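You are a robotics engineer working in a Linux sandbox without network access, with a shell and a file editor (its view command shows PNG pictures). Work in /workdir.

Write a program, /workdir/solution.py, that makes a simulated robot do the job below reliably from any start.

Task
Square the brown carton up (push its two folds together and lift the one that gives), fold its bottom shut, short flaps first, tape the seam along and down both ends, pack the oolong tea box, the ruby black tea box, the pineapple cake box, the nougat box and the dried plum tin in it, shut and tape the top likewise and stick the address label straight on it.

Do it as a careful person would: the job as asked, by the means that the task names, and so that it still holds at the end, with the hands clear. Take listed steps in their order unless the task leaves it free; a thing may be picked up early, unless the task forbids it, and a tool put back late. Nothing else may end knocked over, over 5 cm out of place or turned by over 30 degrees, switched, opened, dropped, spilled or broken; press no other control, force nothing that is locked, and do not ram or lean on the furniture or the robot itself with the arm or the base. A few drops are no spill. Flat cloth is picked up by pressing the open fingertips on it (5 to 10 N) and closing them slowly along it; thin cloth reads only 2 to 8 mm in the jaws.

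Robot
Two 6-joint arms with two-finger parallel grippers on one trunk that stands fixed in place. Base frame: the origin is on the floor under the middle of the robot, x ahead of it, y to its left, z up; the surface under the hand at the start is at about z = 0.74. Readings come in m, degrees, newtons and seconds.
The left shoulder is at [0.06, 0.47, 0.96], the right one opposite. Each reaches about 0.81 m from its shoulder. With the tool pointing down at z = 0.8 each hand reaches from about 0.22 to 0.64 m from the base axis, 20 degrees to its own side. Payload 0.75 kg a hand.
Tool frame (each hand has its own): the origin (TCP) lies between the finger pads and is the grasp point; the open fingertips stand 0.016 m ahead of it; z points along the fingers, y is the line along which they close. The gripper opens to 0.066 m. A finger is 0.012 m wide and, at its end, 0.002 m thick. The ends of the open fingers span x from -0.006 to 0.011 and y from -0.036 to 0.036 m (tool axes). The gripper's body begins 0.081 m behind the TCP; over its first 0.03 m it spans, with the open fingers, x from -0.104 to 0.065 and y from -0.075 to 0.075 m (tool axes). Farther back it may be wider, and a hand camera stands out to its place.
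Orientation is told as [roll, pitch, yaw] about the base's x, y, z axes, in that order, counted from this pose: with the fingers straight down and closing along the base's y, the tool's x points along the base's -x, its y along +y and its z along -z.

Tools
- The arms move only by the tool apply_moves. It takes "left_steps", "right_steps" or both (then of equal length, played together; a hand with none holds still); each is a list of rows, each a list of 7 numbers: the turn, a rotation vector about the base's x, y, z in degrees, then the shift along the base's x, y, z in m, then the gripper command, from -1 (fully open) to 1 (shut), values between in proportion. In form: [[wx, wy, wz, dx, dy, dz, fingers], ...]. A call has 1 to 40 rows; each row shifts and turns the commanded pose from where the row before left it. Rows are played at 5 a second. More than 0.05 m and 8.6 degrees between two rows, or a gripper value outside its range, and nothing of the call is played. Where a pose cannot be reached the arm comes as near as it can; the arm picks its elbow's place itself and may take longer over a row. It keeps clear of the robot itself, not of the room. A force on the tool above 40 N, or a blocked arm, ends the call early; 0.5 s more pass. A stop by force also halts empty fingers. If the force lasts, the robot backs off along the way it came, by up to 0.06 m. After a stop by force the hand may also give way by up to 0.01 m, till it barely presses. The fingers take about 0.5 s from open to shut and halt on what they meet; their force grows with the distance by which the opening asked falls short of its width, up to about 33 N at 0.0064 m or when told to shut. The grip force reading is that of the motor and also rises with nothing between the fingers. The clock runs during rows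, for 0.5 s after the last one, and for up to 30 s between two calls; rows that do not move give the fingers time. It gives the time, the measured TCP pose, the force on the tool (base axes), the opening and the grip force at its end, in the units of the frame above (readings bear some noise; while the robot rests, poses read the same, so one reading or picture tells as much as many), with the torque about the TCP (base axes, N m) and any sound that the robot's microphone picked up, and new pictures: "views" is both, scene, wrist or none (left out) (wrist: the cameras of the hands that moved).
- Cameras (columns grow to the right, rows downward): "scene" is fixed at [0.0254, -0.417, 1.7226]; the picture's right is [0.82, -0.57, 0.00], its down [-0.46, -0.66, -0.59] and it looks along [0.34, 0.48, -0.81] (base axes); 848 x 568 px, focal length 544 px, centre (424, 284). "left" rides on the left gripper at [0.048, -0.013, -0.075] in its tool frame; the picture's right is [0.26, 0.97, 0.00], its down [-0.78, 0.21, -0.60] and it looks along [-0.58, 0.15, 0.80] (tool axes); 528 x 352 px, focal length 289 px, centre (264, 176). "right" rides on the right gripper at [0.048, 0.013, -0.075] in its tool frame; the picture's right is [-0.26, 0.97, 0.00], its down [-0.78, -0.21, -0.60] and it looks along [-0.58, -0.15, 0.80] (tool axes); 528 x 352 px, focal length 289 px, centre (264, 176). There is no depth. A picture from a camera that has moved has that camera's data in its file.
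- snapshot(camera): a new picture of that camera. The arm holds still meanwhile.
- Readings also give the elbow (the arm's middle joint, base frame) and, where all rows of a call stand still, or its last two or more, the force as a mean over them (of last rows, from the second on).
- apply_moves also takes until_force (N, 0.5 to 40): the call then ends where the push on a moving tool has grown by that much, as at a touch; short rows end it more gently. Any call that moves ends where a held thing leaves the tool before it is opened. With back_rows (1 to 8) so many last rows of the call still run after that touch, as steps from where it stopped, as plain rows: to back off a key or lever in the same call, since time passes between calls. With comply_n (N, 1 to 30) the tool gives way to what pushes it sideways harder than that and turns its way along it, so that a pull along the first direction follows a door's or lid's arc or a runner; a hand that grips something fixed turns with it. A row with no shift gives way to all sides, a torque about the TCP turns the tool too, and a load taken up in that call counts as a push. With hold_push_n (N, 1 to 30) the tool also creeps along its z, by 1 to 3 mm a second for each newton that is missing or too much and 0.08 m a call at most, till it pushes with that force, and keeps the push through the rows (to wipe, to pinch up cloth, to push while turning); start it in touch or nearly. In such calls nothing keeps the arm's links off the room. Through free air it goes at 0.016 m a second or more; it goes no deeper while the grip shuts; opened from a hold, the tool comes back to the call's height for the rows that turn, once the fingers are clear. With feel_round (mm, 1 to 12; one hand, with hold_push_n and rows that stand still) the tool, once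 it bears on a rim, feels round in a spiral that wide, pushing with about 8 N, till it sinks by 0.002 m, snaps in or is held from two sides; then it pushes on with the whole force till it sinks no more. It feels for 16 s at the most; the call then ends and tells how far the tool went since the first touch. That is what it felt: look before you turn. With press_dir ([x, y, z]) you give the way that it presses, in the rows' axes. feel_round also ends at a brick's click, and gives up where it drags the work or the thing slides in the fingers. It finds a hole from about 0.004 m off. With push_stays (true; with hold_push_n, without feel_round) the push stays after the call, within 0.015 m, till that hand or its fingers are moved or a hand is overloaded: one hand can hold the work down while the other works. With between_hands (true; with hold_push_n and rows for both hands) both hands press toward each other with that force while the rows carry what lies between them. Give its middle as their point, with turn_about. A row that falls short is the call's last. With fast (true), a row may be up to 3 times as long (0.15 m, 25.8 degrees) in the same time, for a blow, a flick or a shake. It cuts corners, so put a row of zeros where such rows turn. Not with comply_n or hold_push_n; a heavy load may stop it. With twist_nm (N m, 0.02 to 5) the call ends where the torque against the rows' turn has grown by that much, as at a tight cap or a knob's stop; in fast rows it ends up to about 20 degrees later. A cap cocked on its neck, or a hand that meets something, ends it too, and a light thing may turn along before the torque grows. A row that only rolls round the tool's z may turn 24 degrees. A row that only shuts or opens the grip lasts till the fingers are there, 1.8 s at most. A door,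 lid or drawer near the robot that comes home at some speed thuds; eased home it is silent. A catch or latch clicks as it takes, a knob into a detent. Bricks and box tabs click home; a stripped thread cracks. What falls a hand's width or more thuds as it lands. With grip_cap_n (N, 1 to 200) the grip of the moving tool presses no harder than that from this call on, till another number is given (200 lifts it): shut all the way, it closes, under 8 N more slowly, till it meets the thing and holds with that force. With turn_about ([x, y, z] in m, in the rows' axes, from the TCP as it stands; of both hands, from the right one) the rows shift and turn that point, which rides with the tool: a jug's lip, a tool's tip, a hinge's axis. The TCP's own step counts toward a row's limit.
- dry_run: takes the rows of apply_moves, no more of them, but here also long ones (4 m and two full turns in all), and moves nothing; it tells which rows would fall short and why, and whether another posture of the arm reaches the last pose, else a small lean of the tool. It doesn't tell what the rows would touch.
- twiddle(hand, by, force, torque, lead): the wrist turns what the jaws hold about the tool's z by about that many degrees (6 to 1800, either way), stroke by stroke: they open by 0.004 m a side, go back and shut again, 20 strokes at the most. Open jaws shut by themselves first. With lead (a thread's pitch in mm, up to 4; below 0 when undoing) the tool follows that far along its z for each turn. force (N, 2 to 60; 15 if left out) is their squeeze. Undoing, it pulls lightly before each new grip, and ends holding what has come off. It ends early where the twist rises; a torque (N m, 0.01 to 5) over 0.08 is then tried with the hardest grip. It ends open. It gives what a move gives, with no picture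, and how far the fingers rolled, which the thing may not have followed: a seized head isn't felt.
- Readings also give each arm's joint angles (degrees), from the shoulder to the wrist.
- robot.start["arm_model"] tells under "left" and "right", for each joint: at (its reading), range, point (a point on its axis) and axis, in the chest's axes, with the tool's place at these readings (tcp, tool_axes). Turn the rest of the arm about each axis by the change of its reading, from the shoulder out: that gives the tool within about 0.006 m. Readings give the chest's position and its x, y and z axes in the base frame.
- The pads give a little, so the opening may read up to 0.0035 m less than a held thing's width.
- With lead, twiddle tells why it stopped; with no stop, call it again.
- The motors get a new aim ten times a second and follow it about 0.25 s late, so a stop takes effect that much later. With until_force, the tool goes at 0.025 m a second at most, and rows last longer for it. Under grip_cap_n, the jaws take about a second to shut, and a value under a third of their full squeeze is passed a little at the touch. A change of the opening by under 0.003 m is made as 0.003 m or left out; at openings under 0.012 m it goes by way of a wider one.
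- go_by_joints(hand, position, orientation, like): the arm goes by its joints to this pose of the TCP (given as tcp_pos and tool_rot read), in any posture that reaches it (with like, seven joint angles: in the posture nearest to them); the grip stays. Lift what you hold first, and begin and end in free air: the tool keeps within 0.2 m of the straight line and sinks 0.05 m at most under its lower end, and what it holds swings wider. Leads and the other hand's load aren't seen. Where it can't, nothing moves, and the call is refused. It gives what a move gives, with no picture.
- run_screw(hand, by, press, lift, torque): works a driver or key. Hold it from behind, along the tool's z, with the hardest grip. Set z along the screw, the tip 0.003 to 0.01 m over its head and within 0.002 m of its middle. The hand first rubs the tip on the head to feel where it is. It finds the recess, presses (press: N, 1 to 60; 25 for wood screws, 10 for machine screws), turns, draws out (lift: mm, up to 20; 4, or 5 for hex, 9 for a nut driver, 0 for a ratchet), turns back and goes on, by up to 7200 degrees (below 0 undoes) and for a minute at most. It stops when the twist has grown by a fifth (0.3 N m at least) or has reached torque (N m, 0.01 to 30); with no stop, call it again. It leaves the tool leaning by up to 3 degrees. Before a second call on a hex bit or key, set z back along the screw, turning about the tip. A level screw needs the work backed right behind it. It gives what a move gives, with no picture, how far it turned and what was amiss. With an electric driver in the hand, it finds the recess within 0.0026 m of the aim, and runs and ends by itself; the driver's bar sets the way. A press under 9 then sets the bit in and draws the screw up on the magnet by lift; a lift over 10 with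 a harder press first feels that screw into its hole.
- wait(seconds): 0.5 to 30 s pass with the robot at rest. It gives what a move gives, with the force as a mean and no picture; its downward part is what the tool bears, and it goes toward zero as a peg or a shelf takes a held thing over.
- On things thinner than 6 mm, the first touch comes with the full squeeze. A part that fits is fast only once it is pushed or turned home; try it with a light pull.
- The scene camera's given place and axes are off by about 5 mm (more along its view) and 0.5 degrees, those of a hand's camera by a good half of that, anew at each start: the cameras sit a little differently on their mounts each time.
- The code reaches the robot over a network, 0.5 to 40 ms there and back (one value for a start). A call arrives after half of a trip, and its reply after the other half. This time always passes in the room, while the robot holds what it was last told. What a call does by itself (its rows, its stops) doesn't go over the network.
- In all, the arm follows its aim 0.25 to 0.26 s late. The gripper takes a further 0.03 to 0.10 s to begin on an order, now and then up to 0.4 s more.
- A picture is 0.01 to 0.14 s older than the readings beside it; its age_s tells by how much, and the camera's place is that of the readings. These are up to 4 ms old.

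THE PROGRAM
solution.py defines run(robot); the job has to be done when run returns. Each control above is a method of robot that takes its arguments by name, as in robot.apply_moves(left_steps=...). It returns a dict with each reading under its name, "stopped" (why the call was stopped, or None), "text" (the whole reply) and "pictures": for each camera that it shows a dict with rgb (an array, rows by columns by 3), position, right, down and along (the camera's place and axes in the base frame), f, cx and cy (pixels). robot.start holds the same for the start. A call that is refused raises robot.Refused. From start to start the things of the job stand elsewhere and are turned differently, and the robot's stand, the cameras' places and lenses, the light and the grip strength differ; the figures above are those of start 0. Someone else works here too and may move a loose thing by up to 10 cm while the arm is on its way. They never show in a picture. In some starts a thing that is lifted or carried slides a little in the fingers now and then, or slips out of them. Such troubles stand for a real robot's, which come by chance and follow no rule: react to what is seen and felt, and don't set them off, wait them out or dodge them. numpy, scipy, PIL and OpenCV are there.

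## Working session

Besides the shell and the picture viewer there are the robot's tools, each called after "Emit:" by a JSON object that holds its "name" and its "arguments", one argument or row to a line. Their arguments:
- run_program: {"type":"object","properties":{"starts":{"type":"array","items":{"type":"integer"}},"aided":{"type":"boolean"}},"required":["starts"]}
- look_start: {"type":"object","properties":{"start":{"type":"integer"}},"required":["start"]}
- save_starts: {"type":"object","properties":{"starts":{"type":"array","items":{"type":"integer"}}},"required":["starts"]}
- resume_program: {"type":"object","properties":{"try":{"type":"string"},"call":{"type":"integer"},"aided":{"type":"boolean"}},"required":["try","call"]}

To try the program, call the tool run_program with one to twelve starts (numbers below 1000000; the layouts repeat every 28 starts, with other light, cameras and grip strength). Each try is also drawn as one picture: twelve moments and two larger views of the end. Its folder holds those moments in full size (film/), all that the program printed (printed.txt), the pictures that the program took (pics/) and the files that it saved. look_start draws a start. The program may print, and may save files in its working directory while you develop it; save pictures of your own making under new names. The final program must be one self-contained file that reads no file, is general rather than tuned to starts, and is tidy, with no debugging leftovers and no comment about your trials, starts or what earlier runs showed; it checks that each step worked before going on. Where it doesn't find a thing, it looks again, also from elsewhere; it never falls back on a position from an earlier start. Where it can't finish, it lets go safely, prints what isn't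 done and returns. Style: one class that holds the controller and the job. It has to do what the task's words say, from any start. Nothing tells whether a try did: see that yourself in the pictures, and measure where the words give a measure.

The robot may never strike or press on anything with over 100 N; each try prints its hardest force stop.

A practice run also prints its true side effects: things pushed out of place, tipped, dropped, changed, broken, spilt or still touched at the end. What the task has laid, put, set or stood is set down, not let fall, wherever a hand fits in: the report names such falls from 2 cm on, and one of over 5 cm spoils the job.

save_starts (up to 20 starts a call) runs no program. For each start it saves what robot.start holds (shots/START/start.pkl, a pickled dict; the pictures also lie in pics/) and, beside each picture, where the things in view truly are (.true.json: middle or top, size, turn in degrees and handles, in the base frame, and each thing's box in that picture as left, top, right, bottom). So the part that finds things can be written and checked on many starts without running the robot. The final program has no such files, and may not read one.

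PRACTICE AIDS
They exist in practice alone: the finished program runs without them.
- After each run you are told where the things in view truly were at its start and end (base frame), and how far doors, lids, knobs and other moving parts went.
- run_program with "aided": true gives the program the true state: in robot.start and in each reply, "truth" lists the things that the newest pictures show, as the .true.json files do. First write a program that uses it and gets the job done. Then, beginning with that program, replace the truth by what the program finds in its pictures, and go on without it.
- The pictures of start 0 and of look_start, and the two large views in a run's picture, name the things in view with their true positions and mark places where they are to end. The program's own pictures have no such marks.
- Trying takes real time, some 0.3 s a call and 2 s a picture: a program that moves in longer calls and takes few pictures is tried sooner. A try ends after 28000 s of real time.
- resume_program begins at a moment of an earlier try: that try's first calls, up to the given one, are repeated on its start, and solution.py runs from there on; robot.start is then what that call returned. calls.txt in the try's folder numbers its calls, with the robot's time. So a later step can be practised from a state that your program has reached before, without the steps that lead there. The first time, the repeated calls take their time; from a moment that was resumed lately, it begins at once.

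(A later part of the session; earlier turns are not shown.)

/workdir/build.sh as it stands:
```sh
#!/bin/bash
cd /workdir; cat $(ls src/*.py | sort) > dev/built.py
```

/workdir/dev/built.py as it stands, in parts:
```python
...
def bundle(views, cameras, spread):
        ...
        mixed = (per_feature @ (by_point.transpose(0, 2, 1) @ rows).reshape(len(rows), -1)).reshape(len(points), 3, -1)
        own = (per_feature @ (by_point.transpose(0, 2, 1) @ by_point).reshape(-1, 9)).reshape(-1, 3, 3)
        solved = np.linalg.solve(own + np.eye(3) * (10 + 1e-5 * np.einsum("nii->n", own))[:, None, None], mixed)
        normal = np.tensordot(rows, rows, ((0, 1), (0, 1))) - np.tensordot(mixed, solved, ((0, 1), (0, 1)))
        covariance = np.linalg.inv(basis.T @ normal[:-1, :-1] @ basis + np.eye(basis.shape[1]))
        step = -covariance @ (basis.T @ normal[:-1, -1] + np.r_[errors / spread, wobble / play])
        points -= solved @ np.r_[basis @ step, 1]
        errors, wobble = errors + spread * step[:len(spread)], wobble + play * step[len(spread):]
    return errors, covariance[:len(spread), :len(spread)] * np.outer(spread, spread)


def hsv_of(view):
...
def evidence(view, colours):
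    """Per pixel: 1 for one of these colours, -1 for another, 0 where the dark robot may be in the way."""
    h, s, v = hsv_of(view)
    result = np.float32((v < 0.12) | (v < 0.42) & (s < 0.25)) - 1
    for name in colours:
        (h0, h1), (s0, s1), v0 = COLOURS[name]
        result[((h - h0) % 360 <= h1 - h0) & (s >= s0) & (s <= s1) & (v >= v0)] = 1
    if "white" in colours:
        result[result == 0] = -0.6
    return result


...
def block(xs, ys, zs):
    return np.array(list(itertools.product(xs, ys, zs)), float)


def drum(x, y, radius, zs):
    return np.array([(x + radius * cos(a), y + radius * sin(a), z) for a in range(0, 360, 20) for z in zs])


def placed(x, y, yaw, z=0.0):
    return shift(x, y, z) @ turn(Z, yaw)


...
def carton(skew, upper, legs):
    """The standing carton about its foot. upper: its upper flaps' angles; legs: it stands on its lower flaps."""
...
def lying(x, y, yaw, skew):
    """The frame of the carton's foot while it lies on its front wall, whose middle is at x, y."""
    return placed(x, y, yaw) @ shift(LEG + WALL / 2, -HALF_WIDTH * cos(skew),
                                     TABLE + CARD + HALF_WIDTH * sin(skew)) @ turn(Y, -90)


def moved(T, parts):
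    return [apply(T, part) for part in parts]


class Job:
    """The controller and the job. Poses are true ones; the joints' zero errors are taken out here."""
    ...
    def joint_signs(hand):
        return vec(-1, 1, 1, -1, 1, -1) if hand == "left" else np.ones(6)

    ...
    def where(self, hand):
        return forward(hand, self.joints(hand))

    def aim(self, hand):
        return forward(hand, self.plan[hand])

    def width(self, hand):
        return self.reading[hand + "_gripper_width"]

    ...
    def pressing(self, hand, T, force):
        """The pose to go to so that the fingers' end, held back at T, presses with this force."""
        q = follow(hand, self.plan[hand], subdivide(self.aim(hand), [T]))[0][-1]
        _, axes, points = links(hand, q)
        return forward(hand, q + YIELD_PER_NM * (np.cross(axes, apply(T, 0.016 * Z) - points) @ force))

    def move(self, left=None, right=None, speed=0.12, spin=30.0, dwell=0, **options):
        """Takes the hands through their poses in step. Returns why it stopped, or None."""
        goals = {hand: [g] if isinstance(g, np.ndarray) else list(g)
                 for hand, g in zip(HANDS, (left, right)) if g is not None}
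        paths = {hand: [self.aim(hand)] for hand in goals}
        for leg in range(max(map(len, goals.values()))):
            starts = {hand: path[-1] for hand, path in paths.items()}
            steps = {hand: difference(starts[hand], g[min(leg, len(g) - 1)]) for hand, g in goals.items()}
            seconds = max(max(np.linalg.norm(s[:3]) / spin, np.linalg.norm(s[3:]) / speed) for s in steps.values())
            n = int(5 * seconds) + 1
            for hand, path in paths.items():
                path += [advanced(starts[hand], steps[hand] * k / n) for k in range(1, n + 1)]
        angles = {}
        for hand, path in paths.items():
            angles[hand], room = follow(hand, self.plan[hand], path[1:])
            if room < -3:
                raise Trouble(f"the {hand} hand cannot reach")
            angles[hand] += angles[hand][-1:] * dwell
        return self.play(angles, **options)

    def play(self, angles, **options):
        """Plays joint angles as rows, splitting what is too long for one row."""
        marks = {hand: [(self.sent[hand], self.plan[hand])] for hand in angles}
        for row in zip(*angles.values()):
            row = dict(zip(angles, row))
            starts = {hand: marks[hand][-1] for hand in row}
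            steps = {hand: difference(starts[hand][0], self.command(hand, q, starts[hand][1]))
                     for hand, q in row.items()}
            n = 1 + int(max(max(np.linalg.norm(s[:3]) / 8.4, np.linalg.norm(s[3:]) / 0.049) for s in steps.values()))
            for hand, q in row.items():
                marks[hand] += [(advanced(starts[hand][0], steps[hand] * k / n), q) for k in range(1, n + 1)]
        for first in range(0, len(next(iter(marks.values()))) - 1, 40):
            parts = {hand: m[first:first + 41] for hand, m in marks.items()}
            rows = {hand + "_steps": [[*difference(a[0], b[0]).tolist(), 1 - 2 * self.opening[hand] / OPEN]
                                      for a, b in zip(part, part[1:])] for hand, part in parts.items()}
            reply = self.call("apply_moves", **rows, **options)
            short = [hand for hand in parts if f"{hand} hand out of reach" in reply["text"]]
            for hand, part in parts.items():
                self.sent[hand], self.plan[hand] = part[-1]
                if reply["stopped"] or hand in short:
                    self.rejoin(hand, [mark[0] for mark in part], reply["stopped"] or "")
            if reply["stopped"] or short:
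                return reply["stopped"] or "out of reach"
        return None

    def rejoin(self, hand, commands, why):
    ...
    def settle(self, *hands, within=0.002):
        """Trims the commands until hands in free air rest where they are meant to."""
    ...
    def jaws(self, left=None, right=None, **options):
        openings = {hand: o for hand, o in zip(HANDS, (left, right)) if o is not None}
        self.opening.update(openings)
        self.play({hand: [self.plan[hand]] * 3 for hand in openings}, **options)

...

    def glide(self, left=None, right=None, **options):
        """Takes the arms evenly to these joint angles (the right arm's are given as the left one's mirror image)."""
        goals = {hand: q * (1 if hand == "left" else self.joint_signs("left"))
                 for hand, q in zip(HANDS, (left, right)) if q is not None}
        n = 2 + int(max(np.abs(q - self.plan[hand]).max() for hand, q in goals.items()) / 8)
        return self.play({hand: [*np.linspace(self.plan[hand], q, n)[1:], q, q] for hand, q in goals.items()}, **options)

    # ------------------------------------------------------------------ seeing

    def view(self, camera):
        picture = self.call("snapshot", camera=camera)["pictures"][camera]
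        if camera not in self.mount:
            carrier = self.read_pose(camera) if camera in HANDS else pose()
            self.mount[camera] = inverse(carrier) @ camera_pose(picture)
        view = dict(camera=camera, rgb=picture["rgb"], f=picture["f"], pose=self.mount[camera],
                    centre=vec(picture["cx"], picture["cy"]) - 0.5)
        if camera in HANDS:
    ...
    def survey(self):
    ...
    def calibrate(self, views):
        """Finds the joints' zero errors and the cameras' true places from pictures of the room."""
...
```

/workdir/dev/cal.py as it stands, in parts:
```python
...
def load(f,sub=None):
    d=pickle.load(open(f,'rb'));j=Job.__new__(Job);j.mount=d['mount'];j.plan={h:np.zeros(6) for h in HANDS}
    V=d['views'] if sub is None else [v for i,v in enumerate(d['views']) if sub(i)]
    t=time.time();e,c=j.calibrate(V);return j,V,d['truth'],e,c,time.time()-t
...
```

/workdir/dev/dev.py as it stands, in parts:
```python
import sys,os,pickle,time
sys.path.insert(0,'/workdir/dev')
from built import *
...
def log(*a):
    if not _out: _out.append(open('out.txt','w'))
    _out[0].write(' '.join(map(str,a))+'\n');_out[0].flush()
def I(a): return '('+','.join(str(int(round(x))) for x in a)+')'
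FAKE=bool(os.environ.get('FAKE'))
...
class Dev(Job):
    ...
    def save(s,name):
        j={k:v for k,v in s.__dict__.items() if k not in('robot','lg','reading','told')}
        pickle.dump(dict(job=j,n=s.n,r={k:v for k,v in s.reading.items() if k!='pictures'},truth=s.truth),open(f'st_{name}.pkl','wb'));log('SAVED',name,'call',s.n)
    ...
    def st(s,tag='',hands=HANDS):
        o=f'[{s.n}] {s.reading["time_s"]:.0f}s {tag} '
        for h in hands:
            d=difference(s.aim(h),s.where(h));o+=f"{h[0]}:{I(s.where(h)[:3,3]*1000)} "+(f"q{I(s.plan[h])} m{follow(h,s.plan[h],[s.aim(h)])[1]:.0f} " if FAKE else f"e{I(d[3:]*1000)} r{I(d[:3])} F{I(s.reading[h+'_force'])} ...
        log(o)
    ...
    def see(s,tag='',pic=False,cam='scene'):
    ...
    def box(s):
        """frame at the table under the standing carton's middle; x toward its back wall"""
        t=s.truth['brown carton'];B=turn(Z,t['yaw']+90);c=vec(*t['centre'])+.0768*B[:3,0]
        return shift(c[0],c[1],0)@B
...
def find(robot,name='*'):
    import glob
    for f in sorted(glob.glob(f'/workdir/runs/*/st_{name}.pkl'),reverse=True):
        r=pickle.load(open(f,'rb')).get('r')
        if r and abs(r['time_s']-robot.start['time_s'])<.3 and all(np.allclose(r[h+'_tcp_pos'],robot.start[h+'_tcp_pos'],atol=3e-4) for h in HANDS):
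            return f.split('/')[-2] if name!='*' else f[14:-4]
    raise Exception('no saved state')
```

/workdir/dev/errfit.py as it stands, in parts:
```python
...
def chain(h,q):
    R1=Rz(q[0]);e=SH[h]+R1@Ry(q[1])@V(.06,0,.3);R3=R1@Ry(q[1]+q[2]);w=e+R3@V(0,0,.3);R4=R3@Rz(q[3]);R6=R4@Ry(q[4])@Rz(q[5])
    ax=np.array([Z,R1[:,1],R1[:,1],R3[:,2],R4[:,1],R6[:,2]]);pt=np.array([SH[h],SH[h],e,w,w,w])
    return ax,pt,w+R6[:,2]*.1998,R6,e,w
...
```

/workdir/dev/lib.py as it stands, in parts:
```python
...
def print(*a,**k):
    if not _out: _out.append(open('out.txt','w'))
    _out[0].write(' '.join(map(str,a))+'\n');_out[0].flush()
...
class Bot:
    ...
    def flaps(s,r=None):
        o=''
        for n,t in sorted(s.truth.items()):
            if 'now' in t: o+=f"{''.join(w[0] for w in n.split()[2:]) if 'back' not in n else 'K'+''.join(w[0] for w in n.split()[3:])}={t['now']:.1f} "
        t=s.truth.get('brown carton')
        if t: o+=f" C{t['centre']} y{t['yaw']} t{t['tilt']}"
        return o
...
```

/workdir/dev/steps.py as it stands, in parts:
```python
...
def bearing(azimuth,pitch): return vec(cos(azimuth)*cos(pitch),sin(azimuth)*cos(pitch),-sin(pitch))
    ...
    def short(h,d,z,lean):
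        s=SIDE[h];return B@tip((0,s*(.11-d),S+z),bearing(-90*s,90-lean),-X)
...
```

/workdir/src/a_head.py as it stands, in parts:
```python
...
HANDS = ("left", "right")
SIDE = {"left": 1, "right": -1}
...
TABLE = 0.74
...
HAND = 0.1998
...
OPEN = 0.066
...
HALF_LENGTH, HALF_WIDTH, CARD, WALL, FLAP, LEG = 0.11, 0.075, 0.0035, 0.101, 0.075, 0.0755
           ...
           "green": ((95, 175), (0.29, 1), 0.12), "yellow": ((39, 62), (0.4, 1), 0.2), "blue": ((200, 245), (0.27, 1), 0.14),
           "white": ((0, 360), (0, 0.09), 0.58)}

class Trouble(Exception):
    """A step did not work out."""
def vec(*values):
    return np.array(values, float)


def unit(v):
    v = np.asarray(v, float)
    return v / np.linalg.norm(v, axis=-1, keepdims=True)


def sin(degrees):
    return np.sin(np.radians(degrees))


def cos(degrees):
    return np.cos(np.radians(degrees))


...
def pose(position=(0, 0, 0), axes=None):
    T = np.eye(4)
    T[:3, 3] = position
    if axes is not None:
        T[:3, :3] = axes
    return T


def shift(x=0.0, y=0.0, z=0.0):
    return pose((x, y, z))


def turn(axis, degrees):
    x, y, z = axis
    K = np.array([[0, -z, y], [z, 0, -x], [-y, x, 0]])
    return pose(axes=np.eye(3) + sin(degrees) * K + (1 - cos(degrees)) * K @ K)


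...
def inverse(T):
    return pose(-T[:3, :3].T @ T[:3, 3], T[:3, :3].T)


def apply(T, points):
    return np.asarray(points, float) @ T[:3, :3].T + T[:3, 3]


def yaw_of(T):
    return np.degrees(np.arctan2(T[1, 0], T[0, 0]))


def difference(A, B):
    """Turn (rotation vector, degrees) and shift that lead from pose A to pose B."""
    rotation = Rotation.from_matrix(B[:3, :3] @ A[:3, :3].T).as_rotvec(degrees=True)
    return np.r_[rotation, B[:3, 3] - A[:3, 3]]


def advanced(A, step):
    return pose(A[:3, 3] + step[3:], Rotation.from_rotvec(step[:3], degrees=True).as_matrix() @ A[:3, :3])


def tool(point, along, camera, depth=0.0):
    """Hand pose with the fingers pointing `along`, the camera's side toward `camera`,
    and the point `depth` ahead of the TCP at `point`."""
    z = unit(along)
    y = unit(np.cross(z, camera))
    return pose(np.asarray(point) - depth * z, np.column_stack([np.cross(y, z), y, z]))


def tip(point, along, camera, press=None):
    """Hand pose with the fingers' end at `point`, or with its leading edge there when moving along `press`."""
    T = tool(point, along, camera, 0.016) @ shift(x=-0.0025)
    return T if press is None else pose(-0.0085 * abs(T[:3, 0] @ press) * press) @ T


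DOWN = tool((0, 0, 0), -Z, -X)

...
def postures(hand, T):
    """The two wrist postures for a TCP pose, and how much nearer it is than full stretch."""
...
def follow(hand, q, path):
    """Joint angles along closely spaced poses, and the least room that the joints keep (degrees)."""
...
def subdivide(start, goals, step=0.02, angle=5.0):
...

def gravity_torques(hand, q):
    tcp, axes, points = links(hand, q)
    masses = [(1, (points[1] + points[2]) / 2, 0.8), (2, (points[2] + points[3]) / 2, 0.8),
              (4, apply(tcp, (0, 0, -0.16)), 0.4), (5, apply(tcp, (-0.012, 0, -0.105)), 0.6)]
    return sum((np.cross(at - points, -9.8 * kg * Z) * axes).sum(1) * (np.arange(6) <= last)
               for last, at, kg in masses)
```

View /workdir/v/m.png

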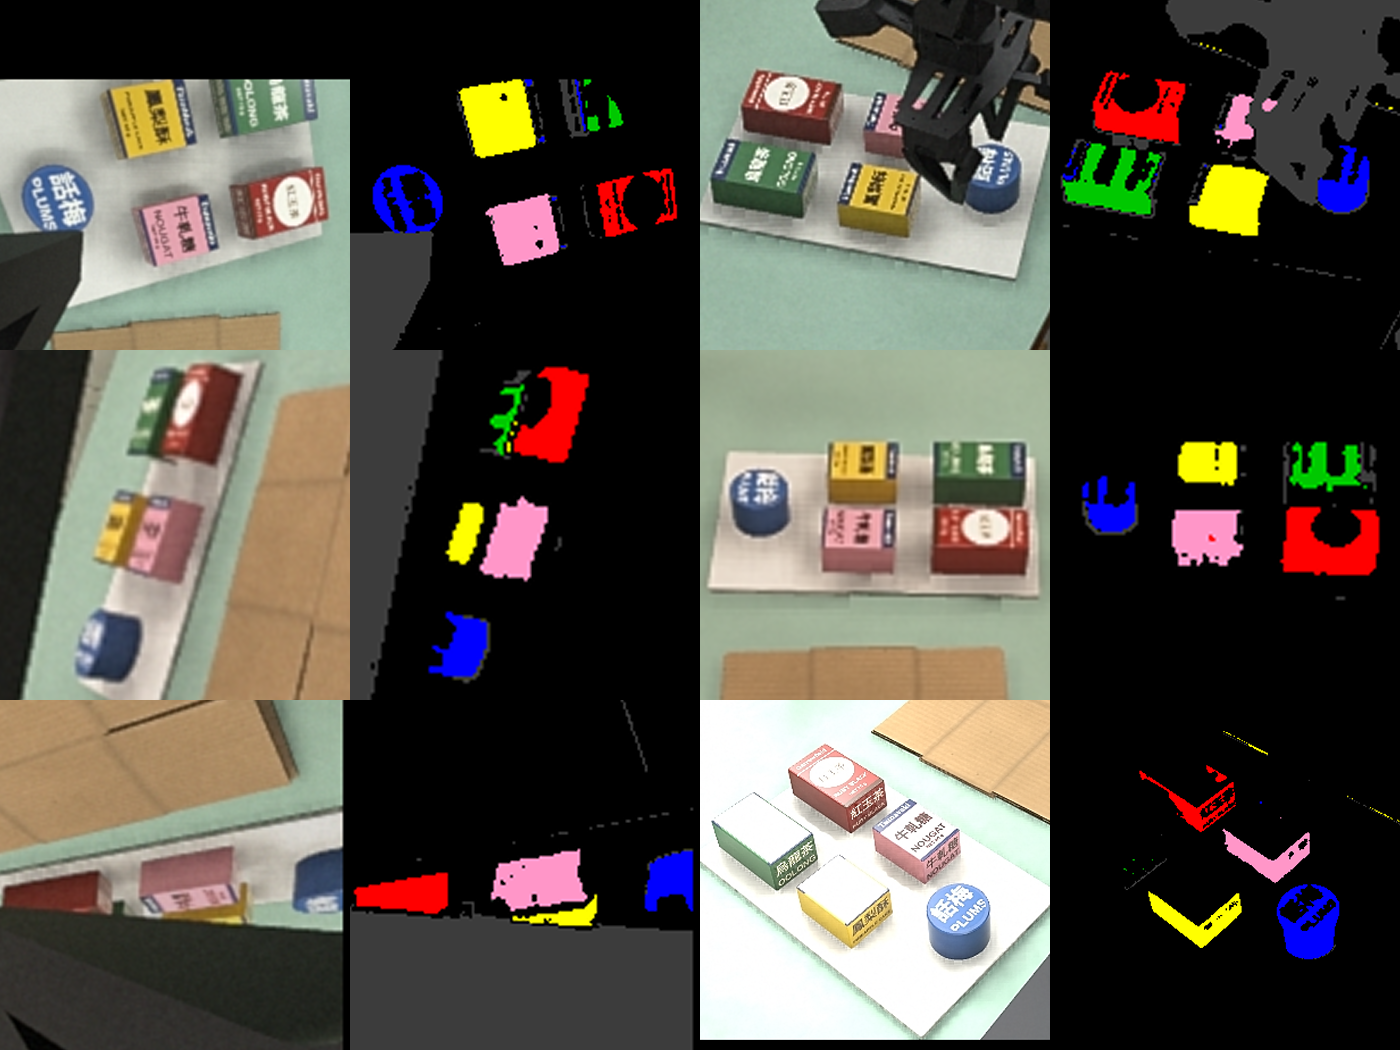

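```bash
cd /workdir; python3 - <<'E'
s=open('src/a_head.py').read()
s=s.replace('''           "white": ((0, 360), (0, 0.09), 0.58)}''','''           "white": ((0, 360), (0, 0.09), 0.58), "table": ((80, 185), (0.085, 0.28), 0.4)}''')
s=s.replace('''DOWN = tool(''','''def bearing(azimuth, pitch):
    """The direction at this azimuth, pitched down."""
    return vec(cos(azimuth) * cos(pitch), sin(azimuth) * cos(pitch), -sin(pitch))


DOWN = tool(''',1)
s=s.replace('''def gravity_torques''','''def best_posture(hand, path):
    """The posture at the path's first pose that keeps the most room along the path, and that room."""
    fine = subdivide(path[0], path)
    return max(((q, follow(hand, q, fine)[1]) for q in postures(hand, path[0])[0]), key=lambda pair: pair[1])


def gravity_torques''',1)
open('src/a_head.py','w').write(s)
s=open('src/b_wfit.py').read()
s=s.replace('''    if "white" in colours:''','''    if colours[0] in ("white", "table"):''')
s+='''def gun(T):
    """The tape gun's red handle and hub. Its frame: on the roller, x toward the nose, y toward the roll."""
    return moved(T, [block((-0.2907, -0.1633), (0.0223, 0.0423), (-0.014, 0.014)), drum(-0.103, 0.0605, 0.036, (0.027,))])


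def label(T):
    return moved(T, [block((-0.057, 0.057), (-0.038, 0.038), (0,))])


'''
open('src/b_wfit.py','w').write(s)
s=open('src/c_ctl.py').read()
s=s.replace('''        """Takes the hands through their poses in step. Returns why it stopped, or None."""''','''        """Takes the hands through their poses in step."""''')
s=s.replace("        return self.play(angles, **options)\n","        self.play(angles, **options)\n")
s=s.replace('''                return reply["stopped"] or "out of reach"
        return None
''','''                raise Trouble(reply["stopped"] or f"the {short[0]} hand is out of reach")
''')
s=s.replace("        return self.play({hand: [*np.linspace","        self.play({hand: [*np.linspace")
s=s.replace('''    # ------------------------------------------------------------------ seeing
''','''    def travel(self, left=None, right=None):
        """Takes the hands through free air to their paths' first poses, in postures that suit the rest."""
        straight = {}
        for hand, path in zip(HANDS, (left, right)):
            if path is not None:
                way, room = follow(hand, self.plan[hand], subdivide(self.aim(hand), path[:1]))
                q, most = best_posture(hand, path)
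                room = min(room, follow(hand, way[-1], subdivide(path[0], path))[1])
                if room > min(6, most - 1) and np.abs(np.diff(way, axis=0)).max(initial=0) < 20:
                    straight[hand] = path[0]
                else:
                    self.swing(hand, q)
        if straight:
            self.move(**straight, speed=0.2, spin=38)

    # ------------------------------------------------------------------ seeing
''',1)
s=s.replace('''        return errors, covariance

''','''
    def watching(self, hand, target, distance, pitch=52, swerve=0):
        """A pose from which the hand's camera has the target above the fingers in its picture."""
        azimuth = np.degrees(np.arctan2(target[1] - 0.47 * SIDE[hand], target[0] - 0.06)) + swerve
        along, right = bearing(azimuth, pitch + 10), bearing(azimuth - 90, 0)
        camera = pose(target - distance * bearing(azimuth, pitch), np.column_stack([right, np.cross(along, right), along]))
        return camera @ inverse(self.mount[hand])

    def looks(self, target, hands=HANDS, distance=0.45):
        """Yields more and more views of the target, from ever new places."""
        views = []
        for pitch, swerve, more in ((52, 0, 0), (58, 25, 0.03), (45, -25, 0.05)):
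            poses = {hand: [self.watching(hand, target, distance + more, pitch, swerve * SIDE[hand])] for hand in hands}
            poses = {hand: path for hand, path in poses.items() if best_posture(hand, path)[1] > 3}
            if poses:
                self.opening.update(dict.fromkeys(poses, OPEN))
                self.travel(**poses)
                self.jaws(**dict.fromkeys(poses, OPEN))
                views = views + [self.view(camera) for camera in (*poses, "scene")]
                yield views

    def locate(self, name, looks, colours, shape, guess, spread, within=0.003, least=0.5):
        """Fits the shape to views, taking further ones until it fits well and its first values are certain."""
        for views in looks:
            for widen in (1, 2.5):
                values, share, doubt = fit(views, colours, shape, guess, widen * np.array(spread))
                if share > least and doubt[:2].max() < within:
                    return values
        raise Trouble(f"the {name} is not to be seen")

''',1)
open('src/c_ctl.py','w').write(s)
E
cat > src/d_square.py <<'E'
    # ------------------------------------------------------------------ the job: finding the things

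    def get_ready(self):
        views = self.survey()
        self.calibrate(views)
        middle = vec(0.45, 0.05, TABLE)

        def again(target):
            return itertools.chain([views], self.looks(target))

        flat = carton(FLAT, [0] * 4, True)
        x, y, yaw = self.locate("carton", again(middle), ["card"], lambda p: moved(lying(*p, FLAT), flat),
                                (0.47, 0.1, 0), (0.12, 0.2, 25))
        self.edge = self.locate("table's edge", again(middle), ["table"],
                                lambda p: [block((p[0], 0.7), (y - 0.5, y + 0.4), (TABLE,))], [x - 0.2], [0.07], least=0.1)[0]
        self.lane = y - HALF_WIDTH
        self.box, self.skew = placed(x, y, yaw), FLAT

    def see_lying_carton(self):
        x, y = self.box[:2, 3]
        x, y, yaw, self.skew = self.locate(
            "carton", self.looks(vec(x, y - 0.06, TABLE + 0.03)), ["card"],
            lambda p: moved(lying(*p), carton(p[3], [0] * 4, True)),
            (x, y, yaw_of(self.box), self.skew), (0.05, 0.05, 10, 2 if self.skew < 5 else 15))
        self.box = placed(x, y, yaw)

    def see_carton(self, looks=None, loose=12):
        """Updates the standing carton's place, skew and upper flaps."""
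        x, y = self.box[:2, 3]
        found = self.locate("carton", looks or self.looks(vec(x, y, self.top() - 0.02)), ["card"],
                            lambda p: moved(placed(*p[:3], TABLE), carton(p[3], p[4:], self.legs)),
                            (x, y, yaw_of(self.box), self.skew, *self.flaps), (0.025, 0.025, 8, 0.1 + loose / 2, *[0.1 + loose] * 4))
        self.box, self.skew, self.flaps = placed(*found[:3]), found[3], found[4:]

    def top(self):
        """The height of the shut flaps' outer face."""
        return TABLE + WALL + (LEG + 0.002 if self.legs else 0.004)

    # ------------------------------------------------------------------ the job: squaring up

    def open_out(self):
        """Pushes the flat carton's folds together and lifts the right one until the walls stand."""
        self.see_lying_carton()
        F, low = self.box, vec(-0.02, HALF_LENGTH, TABLE + CARD)

        def finger(hand, point, lean):
            return F @ pose(point) @ turn(Y, -18) @ tip((0, 0, 0), bearing(-90 * SIDE[hand], 90 - lean), -X, -Z)

        def diagonal(angle):
            return vec(0, -2 * HALF_LENGTH - 2 * HALF_WIDTH * cos(angle), 2 * HALF_WIDTH * sin(angle))

        def pushing(angle, force, slide):
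            push = F[:3, :3] @ unit(diagonal(angle)) * force
            start = low - (0.006 + slide * (1 - cos(angle))) * Y
            return dict(left=self.pressing("left", finger("left", start + (0, 0.002, 0.004), 22), push * (1, 1, 0) - 2 * Z),
                        right=self.pressing("right", finger("right", start + diagonal(angle) - (0, 0.004, 0.001), 10), -push))

        def span():
            return np.linalg.norm(apply(self.where("left"), 0.016 * Z) - apply(self.where("right"), 0.016 * Z))

        def beside(height):
            return dict(left=finger("left", low + (0, 0.011, height), 10),
                        right=finger("right", low + diagonal(self.skew) + (0, -0.019, height - 0.003), 5))

        slide = next((k for k in np.arange(0, 0.14, 0.01) if best_posture("right", [pushing(97, 16, k)["right"]])[1] > 8), 0.14)
        self.opening.update(left=0, right=0)
        self.travel(**{hand: [T, beside(0)[hand]] for hand, T in beside(0.12).items()})
        self.move(**beside(0.02), speed=0.1)
        self.settle(*HANDS)
        self.move(**beside(0.003), speed=0.04)
        force = 21
        self.move(**pushing(self.skew, 3, slide), speed=0.04)
        self.move(**pushing(self.skew, force, slide), speed=0.04)
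        extra = span() - np.linalg.norm(diagonal(self.skew))
        for angle in (a for a in (14, 26, 40, 55, 70, 85, 97) if a > self.skew):
            for _ in range(3):
                self.move(**pushing(angle, force, slide), speed=0.05)
                excess = span() - extra - np.linalg.norm(diagonal(angle))
                force = np.clip(force + 300 * excess, 5, 27)
                if excess < 0.005:
                    break
            if excess > 0.015:
                break
        for angle, part in ((a, p) for a, p in ((75, 0.6), (55, 0.3), (38, 0)) if a < angle):
            self.move(**pushing(angle, force * part, slide), speed=0.07)
        clear = {hand: F @ shift(y=0.012 * SIDE[hand]) @ inverse(F) @ T for hand, T in pushing(28, 0, slide).items()}
        self.move(**{hand: [T, shift(z=0.14) @ T] for hand, T in clear.items()}, speed=0.08)
        self.box, self.skew = F @ shift(y=-0.006 - 0.2 * slide), 38
        self.see_lying_carton()
        if self.skew < 20:
            raise Trouble("the carton did not give")

    def pinching(self, hand, box, skew, lean):
        """The pose that pinches a long upper flap of the carton, whose foot has this pose."""
        point = SIDE[hand] * vec(HALF_WIDTH * sin(skew) + CARD / 2, 0.058 - HALF_WIDTH * cos(skew), 0)
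        return box @ tool(point + (LEG + WALL + FLAP - 0.024) * Z, bearing(-90 * SIDE[hand], 90 - lean), SIDE[hand] * Y)

    def stand_up(self):
        """Takes the opened carton by its back bottom flap and stands it on its top flaps."""
        skew, depth = self.skew, HALF_WIDTH * sin(self.skew) + CARD
        start = lying(*self.box[:2, 3], yaw_of(self.box), skew) @ shift(x=-depth)
        goal = placed(self.edge + 0.14, self.lane, 0, TABLE) @ shift(x=-depth)
        step = difference(start @ turn(Y, 90), goal)

        def tipped(angle, lift=0.0):
            part = max(0, angle - 20) / 70
            foot = shift(z=lift) @ advanced(start @ turn(Y, 90), step * part) @ turn(Y, angle - 90) @ shift(x=depth)
            return self.pinching("left", foot, skew, 42)

        def entering(angle, out):
            return pose(tipped(angle)[:3, 3] + out * start[:3, 2], tipped(20)[:3, :3])

        way = [entering(0, 0.05), entering(0, 0), entering(14, 0)]
        lifting = [tipped(a, 0.012) for a in range(20, 91, 10)] + [tipped(90, 0.001)]
        self.opening["left"] = 0.05
        self.travel(left=[shift(z=0.13) @ way[0], *way, *lifting])
        self.move(left=way[0])
        self.settle("left")
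        self.move(left=way[1:], speed=0.06)
        self.jaws(left=0)
        if not 0.0008 < self.width("left") < 0.012:
            raise Trouble("the fingers missed the carton's flap")
        self.move(left=lifting, speed=0.08, spin=22)
        self.box, self.legs, self.flaps = placed(*goal[:2, 3], 0) @ shift(x=depth), True, np.zeros(4)

    def overbend(self, to, place):
        """Shears the standing carton past square, so that it springs back to square, and sets it at place."""
        def pins(box, skew):
            return {hand: self.pinching(hand, shift(z=TABLE + 0.002) @ box, skew, lean) for hand, lean in zip(HANDS, (42, 35))}

        def sheared(first, last, box):
            poses = [pins(box, a) for a in np.linspace(first, last, 2 + int(abs(last - first) / 10))[1:]]
            return {hand: [p[hand] for p in poses] for hand in HANDS}

        start, bend = pins(self.box, self.skew), sheared(self.skew, to, self.box)
        free = [hand for hand in HANDS if self.opening[hand] > 0]
        self.opening.update(dict.fromkeys(free, 0.05))
        self.travel(**{hand: [shift(z=0.1) @ start[hand], start[hand], *bend[hand]] for hand in free})
        self.move(**{hand: start[hand] for hand in free}, speed=0.08)
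        self.jaws(left=0, right=0)
        if not all(0.0008 < self.width(hand) < 0.012 for hand in HANDS):
            raise Trouble("the fingers missed the carton's flaps")
        self.move(**bend, speed=0.07, dwell=10)
        self.move(**sheared(to, 90, self.box), speed=0.07)
        self.move(**pins(place, 90), speed=0.07)
        self.settle(*HANDS, within=0.004)
        self.jaws(left=0.025, right=0.025)
        self.move(**{hand: shift(z=0.08) @ T for hand, T in pins(place, 90).items()}, speed=0.1)
        self.box, self.skew = place, 90
        self.see_carton()

    def square_up(self):
        self.open_out()
        self.stand_up()
        place = placed(self.edge + 0.125, np.clip(0.03, self.lane - 0.07, self.lane + 0.06), 0)
        self.overbend(143, place)

E
cat > dev/run.py <<'E'
"""dev harness around the final-style Job"""
import sys,os,pickle,time,glob,traceback
sys.path.insert(0,'/workdir/dev')
import built
from dev import *
_fit=built.fit
class Rig(Dev):
    def __init__(s,robot,state=None):
        super().__init__(robot,state);s.quiet=False;built.fit=s.fit;s.nf=0
    def fit(s,views,colours,shape,guess,spread,*a,**k):
        t=time.time();p,q,sd=_fit(views,colours,shape,guess,spread,*a,**k);s.nf+=1
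        U=np.where(np.array(spread)<.3,1000,1)*np.ones(len(p));U[4:]=np.where(np.array(spread)[4:]<.09,1000,1)
        log(f'   fit{s.nf} {colours[0]} n{len(views)} {I(p*U)} q{q:.2f} sd{I(sd*U)}')
        pickle.dump(dict(views=views if len(views)<15 else views[-9:],colours=colours,parts=shape(p),start=shape(np.array(guess,float)),p=p,guess=guess,spread=spread,truth=s.truth,by=sys._getframe(2).f_code.co_name),open(f'fit{s.nf:03d}.pkl','wb'))
        if s.truth: s.tell()
        return p,q,sd
    def locate(s,name,looks,colours,shape,guess,spread,*a,**k):
        if FAKE:
            next(iter(looks));return np.array(s.robot.answer(s,name,guess),float)
        return super().locate(name,looks,colours,shape,guess,spread,*a,**k)
    def view(s,camera):
        if FAKE: return dict(camera=camera)
        return super().view(camera)
    def tell(s):
        c=s.call;s.call=lambda *a,**k:None
        try: s.see()
        finally: del s.call
    def move(s,*a,**k):
        fr=sys._getframe(1)
        try: super().move(*a,**k)
        finally:
            if s.verbose and not FAKE and fr.f_code.co_name!='travel':
                s.st(f'{fr.f_code.co_name}',[h for h in HANDS if k.get(h) is not None])
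                if s.verbose>1: s.see(pic=s.verbose>2)
    def swing(s,h,q):
        if FAKE: s.robot.notes.append(f'swing {h[0]} {sys._getframe(2).f_code.co_name}')
        elif s.verbose: log('  swing',h,I(q))
        super().swing(h,q)
def drive(robot,steps,verbose=1):
    """steps: list of (name, function of the job); resumes after the last saved one"""
    b=None;done=-1
    if robot.start['time_s']>1:
        f=find(robot);b=Rig(robot,f);name=f.split('/st_')[1];done=[n for n,_ in steps].index(name)
    b=b or Rig(robot)
    for k,(n,f) in enumerate(steps):
        if k<=done: continue
        b.verbose=verbose.get(n,0) if isinstance(verbose,dict) else verbose
        try: f(b)
        except Exception as e:
            log('FAILED',n,repr(e)[:300],'line',[x.lineno for x in traceback.extract_tb(e.__traceback__) if 'built' in x.filename]);b.see(pic=True);return b
        b.save(n)
    return b
E
cat > dev/sim.py <<'E'
"""kinematic stand-in over all layouts: python3 dev/sim.py [layout indices]"""
import sys,os
os.environ['FAKE']='1';sys.path.insert(0,'/workdir/dev');sys.path.insert(0,'/workdir')
os.makedirs('/tmp/fk',exist_ok=True);os.chdir('/tmp/fk')
from run import *
import run as R
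for n in('FRICTION','FRICTION_PER_NM','SAG_PER_NM'): setattr(built,n,np.zeros(6))
START=pickle.load(open('/workdir/shots/0/start.pkl','rb'));MOUNT=pickle.load(open('/workdir/runs/059_start0/survey.pkl','rb'))['mount']
LAY=[(.47,.155,0),(.42,.205,0),(.47,.205,1),(.52,.155,0),(.52,.155,1),(.42,.055,1),(.47,.005,0),(.47,.005,1),(.42,.105,0)]
class Sim:
    class Refused(Exception): pass
    def __init__(s,cx,cy,v):
        s.cx,s.cy,s.v=cx,cy,v;s.start={k:x for k,x in START.items() if k!='pictures'};s.notes=[];s.worst={};s.t=0;s.job=None;s.calls=0
    def bind(s,job):
        s.job=job;s.q={h:job.plan[h].copy() for h in HANDS};s.T={h:job.sent[h].copy() for h in HANDS}
    def out(s):
        r=dict(s.start,text='',stopped=None,time_s=s.t);s.calls+=1
        for h in HANDS:
            r[h+'_tcp_pos']=s.T[h][:3,3];r[h+'_tool_rot']=Rotation.from_matrix(s.T[h][:3,:3]@DOWN[:3,:3].T).as_euler('xyz',degrees=True)
            r[h+'_joint angles']=np.insert(s.q[h]*Job.joint_signs(h),2,0);r[h+'_gripper_width']=max(s.job.opening[h],getattr(s,'held',.003))
        return r
    def check(s,h,room):
        f=sys._getframe(2)
        while f.f_code.co_name in('call','play','move','travel','settle','jaws','swing','glide','looks','locate') : f=f.f_back
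        w=s.T[h][:3,3]-HAND*s.T[h][:3,2]
        k=f'{f.f_code.co_name}:{f.f_lineno}{h[0]}'
        if room<4 and room<s.worst.get(k,(99,))[0]: s.worst[k]=(round(room),I(s.q[h]))
        if w[0]<s.cx-.21+.03 and w[2]<.868: s.worst[k+'low']=(0,I(w*1000))
    def apply_moves(s,**k):
        for h in HANDS:
            for w in k.get(h+'_steps') or []:
                s.T[h]=advanced(s.T[h],np.array(w[:6]));qs,room=follow(h,s.q[h],[s.T[h]]);s.q[h]=qs[0];s.check(h,room)
        s.t+=.5+.2*len(k.get('left_steps') or k['right_steps']);return s.out()
    def go_by_joints(s,hand,position,orientation,like):
        s.T[hand]=pose(position,Rotation.from_euler('xyz',orientation,degrees=True).as_matrix()@DOWN[:3,:3]);s.q[hand]=np.delete(like,2)*Job.joint_signs(hand);s.t+=4
        s.check(hand,follow(hand,s.q[hand],[s.T[hand]])[1]);return s.out()
    def wait(s,seconds): s.t+=seconds;return s.out()
    def snapshot(s,**k): return s.out()
    def answer(s,job,name,guess):
        cx,cy,v=s.cx,s.cy,s.v;by=sys._getframe(2).f_code.co_name
        if name=='carton' and by=='get_ready': return cx,cy,0
        if 'edge' in name: return [cx-.21]
        if name=='tape gun': return (cx+(-.015,.03)[v]+.1415,cy-(.35,.40)[v]-.0505+(0,.02)[v],(2,10)[v])
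        if name=='label' and by!='check_label': return (cx+(-.035,.04)[v]-.026,cy-.54,(15,-13)[v])
        if name in built.__dict__.get('GOODS',{}):
            B=placed(cx+(-.03,.01)[v],cy+(.23,.28)[v],(15,-19)[v]);o=dict(zip(built.GOODS,((.1,.047),(.1,-.047),(-.015,.047),(-.015,-.047),(-.112,0))))[name]
            return (*apply(B,(*o,0))[:2],yaw_of(B))
        return guess
if __name__=='__main__':
    import solution
    Rig.calibrate=lambda s,v:s.mount.update(MOUNT);Rig.save=lambda s,n:None;Rig.see=lambda *a,**k:None
    init=Rig.__init__
    def new(s,robot,state=None): init(s,robot,state);robot.bind(s)
    Rig.__init__=new
    for i in map(int,sys.argv[1:]) if sys.argv[1:] else range(len(LAY)):
        r=Sim(*LAY[i]);msgs=[];R.log=lambda *a:msgs.append(' '.join(map(str,a)));solution.run(r)
        print(i,LAY[i],'%.0fs'%r.t,r.calls,'calls',r.worst,[m for m in msgs if 'FAIL' in m or m.startswith('#')],len(r.notes),'swings',r.notes if sys.argv[1:] else '')
E
cat > solution.py <<'E'
import sys; sys.path.insert(0,'/workdir/dev')
from run import *
def run(robot):
    place=lambda b:placed(b.edge + 0.125, np.clip(0.03, b.lane - 0.07, b.lane + 0.06), 0)
    drive(robot,[('ready',Job.get_ready),('opened',Job.open_out),('stood',Job.stand_up),('square',lambda b:b.overbend(143,place(b)))],dict(opened=2,stood=3,square=3))
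E
sed -i 's/^HALF_LENGTH, HALF_WIDTH, CARD.*/&\nFLAT = 2.0/' src/a_head.py
./build.sh; time python3 dev/sim.py
```

```text
0 (0.47, 0.155, 0) 162s 51 calls {} [] 9 swings 
1 (0.42, 0.205, 0) 163s 53 calls {'overbend:824r': (-9, '(64,52,11,15,85,-24)'), 'overbend:825r': (-3, '(64,45,27,15,76,-26)')} [] 9 swings 
2 (0.47, 0.205, 1) 133s 40 calls {} ["FAILED square Trouble('the right hand cannot reach') line [824, 615, 530]"] 5 swings 
3 (0.52, 0.155, 0) 135s 40 calls {'see_lying_carton:707l': (3, '(-39,-29,142,7,2,-172)'), 'overbend:824r': (-9, '(52,52,11,21,88,-34)')} ["FAILED square Trouble('the right hand cannot reach') line [825, 530]"] 6 swings 
4 (0.52, 0.155, 1) 135s 40 calls {'see_lying_carton:707l': (3, '(-39,-29,142,7,2,-172)'), 'overbend:824r': (-9, '(52,52,11,21,88,-34)')} ["FAILED square Trouble('the right hand cannot reach') line [825, 530]"] 6 swings 
5 (0.42, 0.055, 1) 155s 49 calls {'see_lying_carton:707l': (4, '(-53,-27,141,-171,-1,6)')} [] 7 swings 
6 (0.47, 0.005, 0) 159s 50 calls {} [] 8 swings 
7 (0.47, 0.005, 1) 159s 50 calls {} [] 8 swings 
8 (0.42, 0.105, 0) 162s 51 calls {} [] 8 swings 
real	0m6.086s
user	0m5.864s
sys	0m0.139s
```

```bash
cd /workdir; python3 - <<'E'
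s=open('src/c_ctl.py').read()
s=s.replace("along, right = bearing(azimuth, pitch + 10), bearing(azimuth - 90, 0)","along, right = bearing(azimuth, pitch - 10), bearing(azimuth + 90, 0)")
s=s.replace("distance, pitch=52, swerve=0","distance, pitch, swerve=0").replace("((52, 0, 0), (58, 25, 0.03), (45, -25, 0.05))","((54, 0, 0), (64, 25, -0.03), (48, -25, 0.03))")
s=s.replace("has the target above the fingers in its picture","sees the target clear of the fingers")
open('src/c_ctl.py','w').write(s)
s=open('src/d_square.py').read()
s=s.replace("goal = placed(self.edge + 0.14, self.lane, 0, TABLE)","goal = placed(self.edge + 0.13, np.clip(0.02, self.lane - 0.06, self.lane + 0.02), 0, TABLE)")
s=s.replace("skew, lean) for hand, lean in zip(HANDS, (42, 35))}","skew) for hand in HANDS}").replace("skew, 42)","skew)").replace("def pinching(self, hand, box, skew, lean)","def pinching(self, hand, box, skew)").replace("bearing(-90 * SIDE[hand], 90 - lean), SIDE[hand] * Y)","bearing(-90 * SIDE[hand], 48), SIDE[hand] * Y)")
s=s.replace("[shift(z=0.1) @ start[hand], start[hand]","[shift(0, 0.03 * SIDE[hand], 0.08) @ start[hand], start[hand]")
open('src/d_square.py','w').write(s)
E
./build.sh; python3 dev/sim.py;  python3 dev/sim.py 0 3
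```

```text
0 (0.47, 0.155, 0) 140s 48 calls {} [] 2 swings 
1 (0.42, 0.205, 0) 141s 50 calls {} [] 2 swings 
2 (0.47, 0.205, 1) 139s 48 calls {} [] 2 swings 
3 (0.52, 0.155, 0) 139s 48 calls {} [] 2 swings 
4 (0.52, 0.155, 1) 139s 48 calls {} [] 2 swings 
5 (0.42, 0.055, 1) 135s 47 calls {} [] 0 swings 
6 (0.47, 0.005, 0) 136s 47 calls {} [] 0 swings 
7 (0.47, 0.005, 1) 136s 47 calls {} [] 0 swings 
8 (0.42, 0.105, 0) 135s 47 calls {} [] 0 swings 
0 (0.47, 0.155, 0) 140s 48 calls {} [] 2 swings ['swing l stand_up', 'swing l looks']
3 (0.52, 0.155, 0) 139s 48 calls {} [] 2 swings ['swing l stand_up', 'swing l looks']
```

Emit:
{"name": "run_program", "arguments": {
  "starts": [0],
  "aided": true
}}

```text
start 0: the program ran to its end; ended at 117 s after 77 calls; force stops 0; side effects: none; picture: runs/062_start0/film.png
truly, at the start (base frame, m): brown carton middle [0.47, 0.155, 0.742], turned -90.0 degrees; oolong tea box middle [0.555, 0.452, 0.766], turned -92.0 degrees; brown carton inside top [0.425, 0.155, 0.818], turned -90.0 degrees; ruby black tea box middle [0.551, 0.358, 0.766], turned -92.0 degrees; pineapple cake box middle [0.442, 0.456, 0.764], turned -92.0 degrees; nougat box middle [0.438, 0.362, 0.764], turned -92.0 degrees; dried plum tin middle [0.343, 0.413, 0.766], turned -92.0 degrees; address label middle [0.419, -0.387, 0.815], turned -91.0 degrees; label feeder middle [0.445, -0.388, 0.777], turned -91.0 degrees; white parts board middle [0.455, 0.409, 0.743], turned -92.0 degrees; brown carton left bottom flap middle [0.385, 0.19, 0.748], turned to 0.0 degrees (shut 90.0, open 0.0); brown carton front bottom flap middle [0.381, 0.155, 0.742], turned to 0.0 degrees (shut 90.0, open 0.0); brown carton left wall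 middle [0.47, 0.19, 0.748], turned to 2.0 degrees (shut 90.0, open 0.0); red tape gun middle [0.492, -0.218, 0.769], turned 3.0 degrees; brown carton left top flap middle [0.555, 0.19, 0.748], turned to 0.0 degrees (shut 90.0, open 0.0); brown carton front top flap middle [0.559, 0.155, 0.742], turned to 0.0 degrees (shut 90.0, open 0.0)
truly, at the end (base frame, m): oolong tea box middle [0.555, 0.452, 0.766], turned -92.0 degrees; brown carton inside top [0.423, 0.176, 0.818], turned -88.0 degrees; ruby black tea box middle [0.551, 0.358, 0.766], turned -92.0 degrees; pineapple cake box middle [0.442, 0.456, 0.764], turned -92.0 degrees; nougat box middle [0.438, 0.362, 0.764], turned -92.0 degrees; dried plum tin middle [0.343, 0.413, 0.766], turned -92.0 degrees; address label middle [0.419, -0.387, 0.815], turned -91.0 degrees; brown carton left bottom flap middle [0.381, 0.21, 0.748], turned to 0.1 degrees (shut 90.0, open 0.0); brown carton back bottom flap middle [0.384, 0.025, 0.751], turned to 0.1 degrees (shut 90.0, open 0.0); brown carton front bottom flap middle [0.379, 0.175, 0.742], turned to 0.0 degrees (shut 90.0, open 0.0); brown carton left wall middle [0.466, 0.213, 0.748], turned to 2.0 degrees (shut 90.0, open 0.0); brown carton back wall middle [0.473, 0.028, 0.751], turned to 178.0 degrees (shut 90.0, open 0.0); red tape gun middle [0.492, -0.218, 0.769], turned 3.0 degrees; brown carton left top flap middle [0.551, 0.216, 0.748], turned to 0.1 degrees (shut 90.0, open 0.0); brown carton back top flap middle [0.562, 0.031, 0.751], turned to 0.1 degrees (shut 90.0, open 0.0); white parts board middle [0.455, 0.409, 0.743], turned -92.0 degrees
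truly, parts that move: brown carton left bottom flap turns from 90 (shut) to 0 (open) degrees: 0 at the start, 0 to 0.1 on the way, 0.1 at the end; brown carton front bottom flap turns from 90 (shut) to 0 (open) degrees: 0 at the start, 0 to 0 on the way, 0 at the end; brown carton left wall turns from 90 (shut) to 0 (open) degrees: 2 at the start, 2 to 4.3 on the way, 2 at the end; brown carton left top flap turns from 90 (shut) to 0 (open) degrees: 0 at the start, 0 to 0.1 on the way, 0.1 at the end; brown carton front top flap turns from 90 (shut) to 0 (open) degrees: 0 at the start, 0 to 0.2 on the way, 0.2 at the end; brown carton right bottom flap turns from 90 (shut) to 0 (open) degrees: -0 at the start, -0 to -0 on the way, -0 at the end; brown carton back bottom flap turns from 90 (shut) to 0 (open) degrees: 0 at the start, 0 to 0.1 on the way, 0.1 at the end; brown carton right wall turns from 90 (shut) to 0 (open) degrees: 2 at the start, 2 to 2 on the way, 2 at the end
```

```bash
cd /workdir; cut -c1-170 $(ls -d runs/* | tail -1)/out.txt
```

```text
   fit1 card n21 (473,151,-1) q0.74 sd(0,0,0)
       lw=2 
   fit2 table n21 (262) q0.12 sd(0)
SAVED ready call 33
   fit3 card n3 (473,151,0,1) q0.73 sd(0,0,0,0)
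       carton(470,155,742,-90,0) Kw=178 
[40] 92s open_out l:(451,275,782) e(0,1,3) r(0,-1,0) F(2,-1,2) w0 r:(449,-133,783) e(0,-4,4) r(0,-1,-1) F(1,1,0) w0 
[44] 94s open_out l:(452,275,762) e(1,0,0) r(0,0,0) F(-4,1,2) w0 r:(449,-129,764) e(1,1,2) r(0,0,0) F(-4,-4,1) w0 
[46] 95s open_out l:(449,262,760) e(0,2,-1) r(0,0,0) F(1,1,2) w0 r:(450,-117,766) e(1,-1,2) r(-1,0,0) F(3,1,-2) w0 
       carton(469,150,742,-89,0) 
[48] 97s open_out l:(453,262,763) e(11,27,-7) r(1,-1,3) F(-3,28,-3) w0 r:(460,-116,770) e(14,-35,-15) r(-4,1,-2) F(0,-29,-1) w0 
       carton(474,151,742,-88,0) Kw=176 lw=4 
[50] 98s open_out l:(442,233,770) e(0,-1,1) r(0,0,0) F(-1,0,-3) w0 r:(442,-77,815) e(0,4,2) r(0,0,1) F(-1,-1,-4) w0 
       carton(462,172,742,-87,0) Kw=178 lw=2 
[52] 99s open_out l:(446,249,765) e(-2,-5,3) r(-1,0,0) F(2,-6,9) w0 r:(448,-98,830) e(1,2,3) r(0,0,1) F(0,0,-4) w0 
       carton(464,175,742,-87,0) 
[54] 101s open_out l:(448,249,765) e(1,-3,4) r(-1,0,0) F(-6,3,6) w0 r:(445,-81,857) e(-1,3,1) r(0,0,0) F(0,-1,-3) w0 
[56] 102s open_out l:(450,247,765) e(2,-2,4) r(-1,0,0) F(-4,4,6) w0 r:(443,-56,882) e(-2,4,2) r(0,0,0) F(-4,-6,0) w0 
       carton(467,172,742,-88,0) 
[58] 103s open_out l:(451,244,765) e(3,0,4) r(-1,-1,0) F(-5,5,10) w0 r:(443,-28,898) e(-1,2,2) r(0,0,1) F(-4,-6,-1) w0 
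       carton(468,169,742,-88,0) 
[60] 105s open_out l:(452,239,765) e(4,-1,4) r(-1,-1,0) F(-3,5,7) w0 r:(441,5,904) e(-3,3,1) r(0,0,1) F(-5,-8,-1) w0 
       carton(469,164,742,-88,0) 
[62] 106s open_out l:(452,236,765) e(4,0,4) r(-1,-1,0) F(-4,5,6) w0 r:(440,31,902) e(-3,3,2) r(0,0,1) F(-6,-9,-1) w0 
       carton(469,161,742,-88,0) 
[64] 107s open_out l:(449,241,765) e(1,-4,5) r(-1,0,0) F(4,-3,-1) w0 r:(443,-19,901) e(-3,3,1) r(0,0,1) F(6,7,0) w0 
       carton(468,163,742,-87,0) 
[66] 109s open_out l:(448,249,765) e(-1,-5,5) r(-1,0,0) F(4,-3,-1) w0 r:(446,-63,881) e(-1,2,0) r(0,0,1) F(4,6,-1) w0 
[68] 110s open_out l:(449,254,765) e(0,-5,6) r(-1,-1,0) F(4,-3,0) w0 r:(448,-94,852) e(0,1,1) r(0,0,0) F(4,5,-1) w0 
       carton(468,166,742,-88,0) 
[70] 113s open_out l:(451,275,900) e(2,2,1) r(0,0,0) F(-1,0,-3) w0 r:(446,-116,972) e(-2,3,4) r(0,0,1) F(0,0,-3) w0 
       carton(468,178,742,-88,0) 
   fit4 card n3 (471,174,2,1) q0.77 sd(0,0,0,0)
FAILED opened Trouble('the carton did not give') line [777]
```

```bash
cd /workdir; python3 - <<'E'
s=open('src/d_square.py').read()
s=s.replace("90 - lean), -X, -Z)","90 - lean), -X)")
s=s.replace("start + (0, 0.002, 0.004), 22), push * (1, 1, 0) - 2 * Z)","start + (0, 0.002, -0.001), 22), push * (1, 1, 0) - 4 * Z)")
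s=s.replace("(0, 0.004, 0.001), 10)","(0, 0.004, 0.005 + 0.005 * sin(angle)), 10)")
s=s.replace("self.move(**beside(0.003), speed=0.04)","self.move(**beside(0), speed=0.04)")
s=s.replace("            if excess > 0.015:\n","            if not -0.03 < excess < 0.015:\n")
open('src/d_square.py','w').write(s)
E
./build.sh
```

```text
(no output)
```

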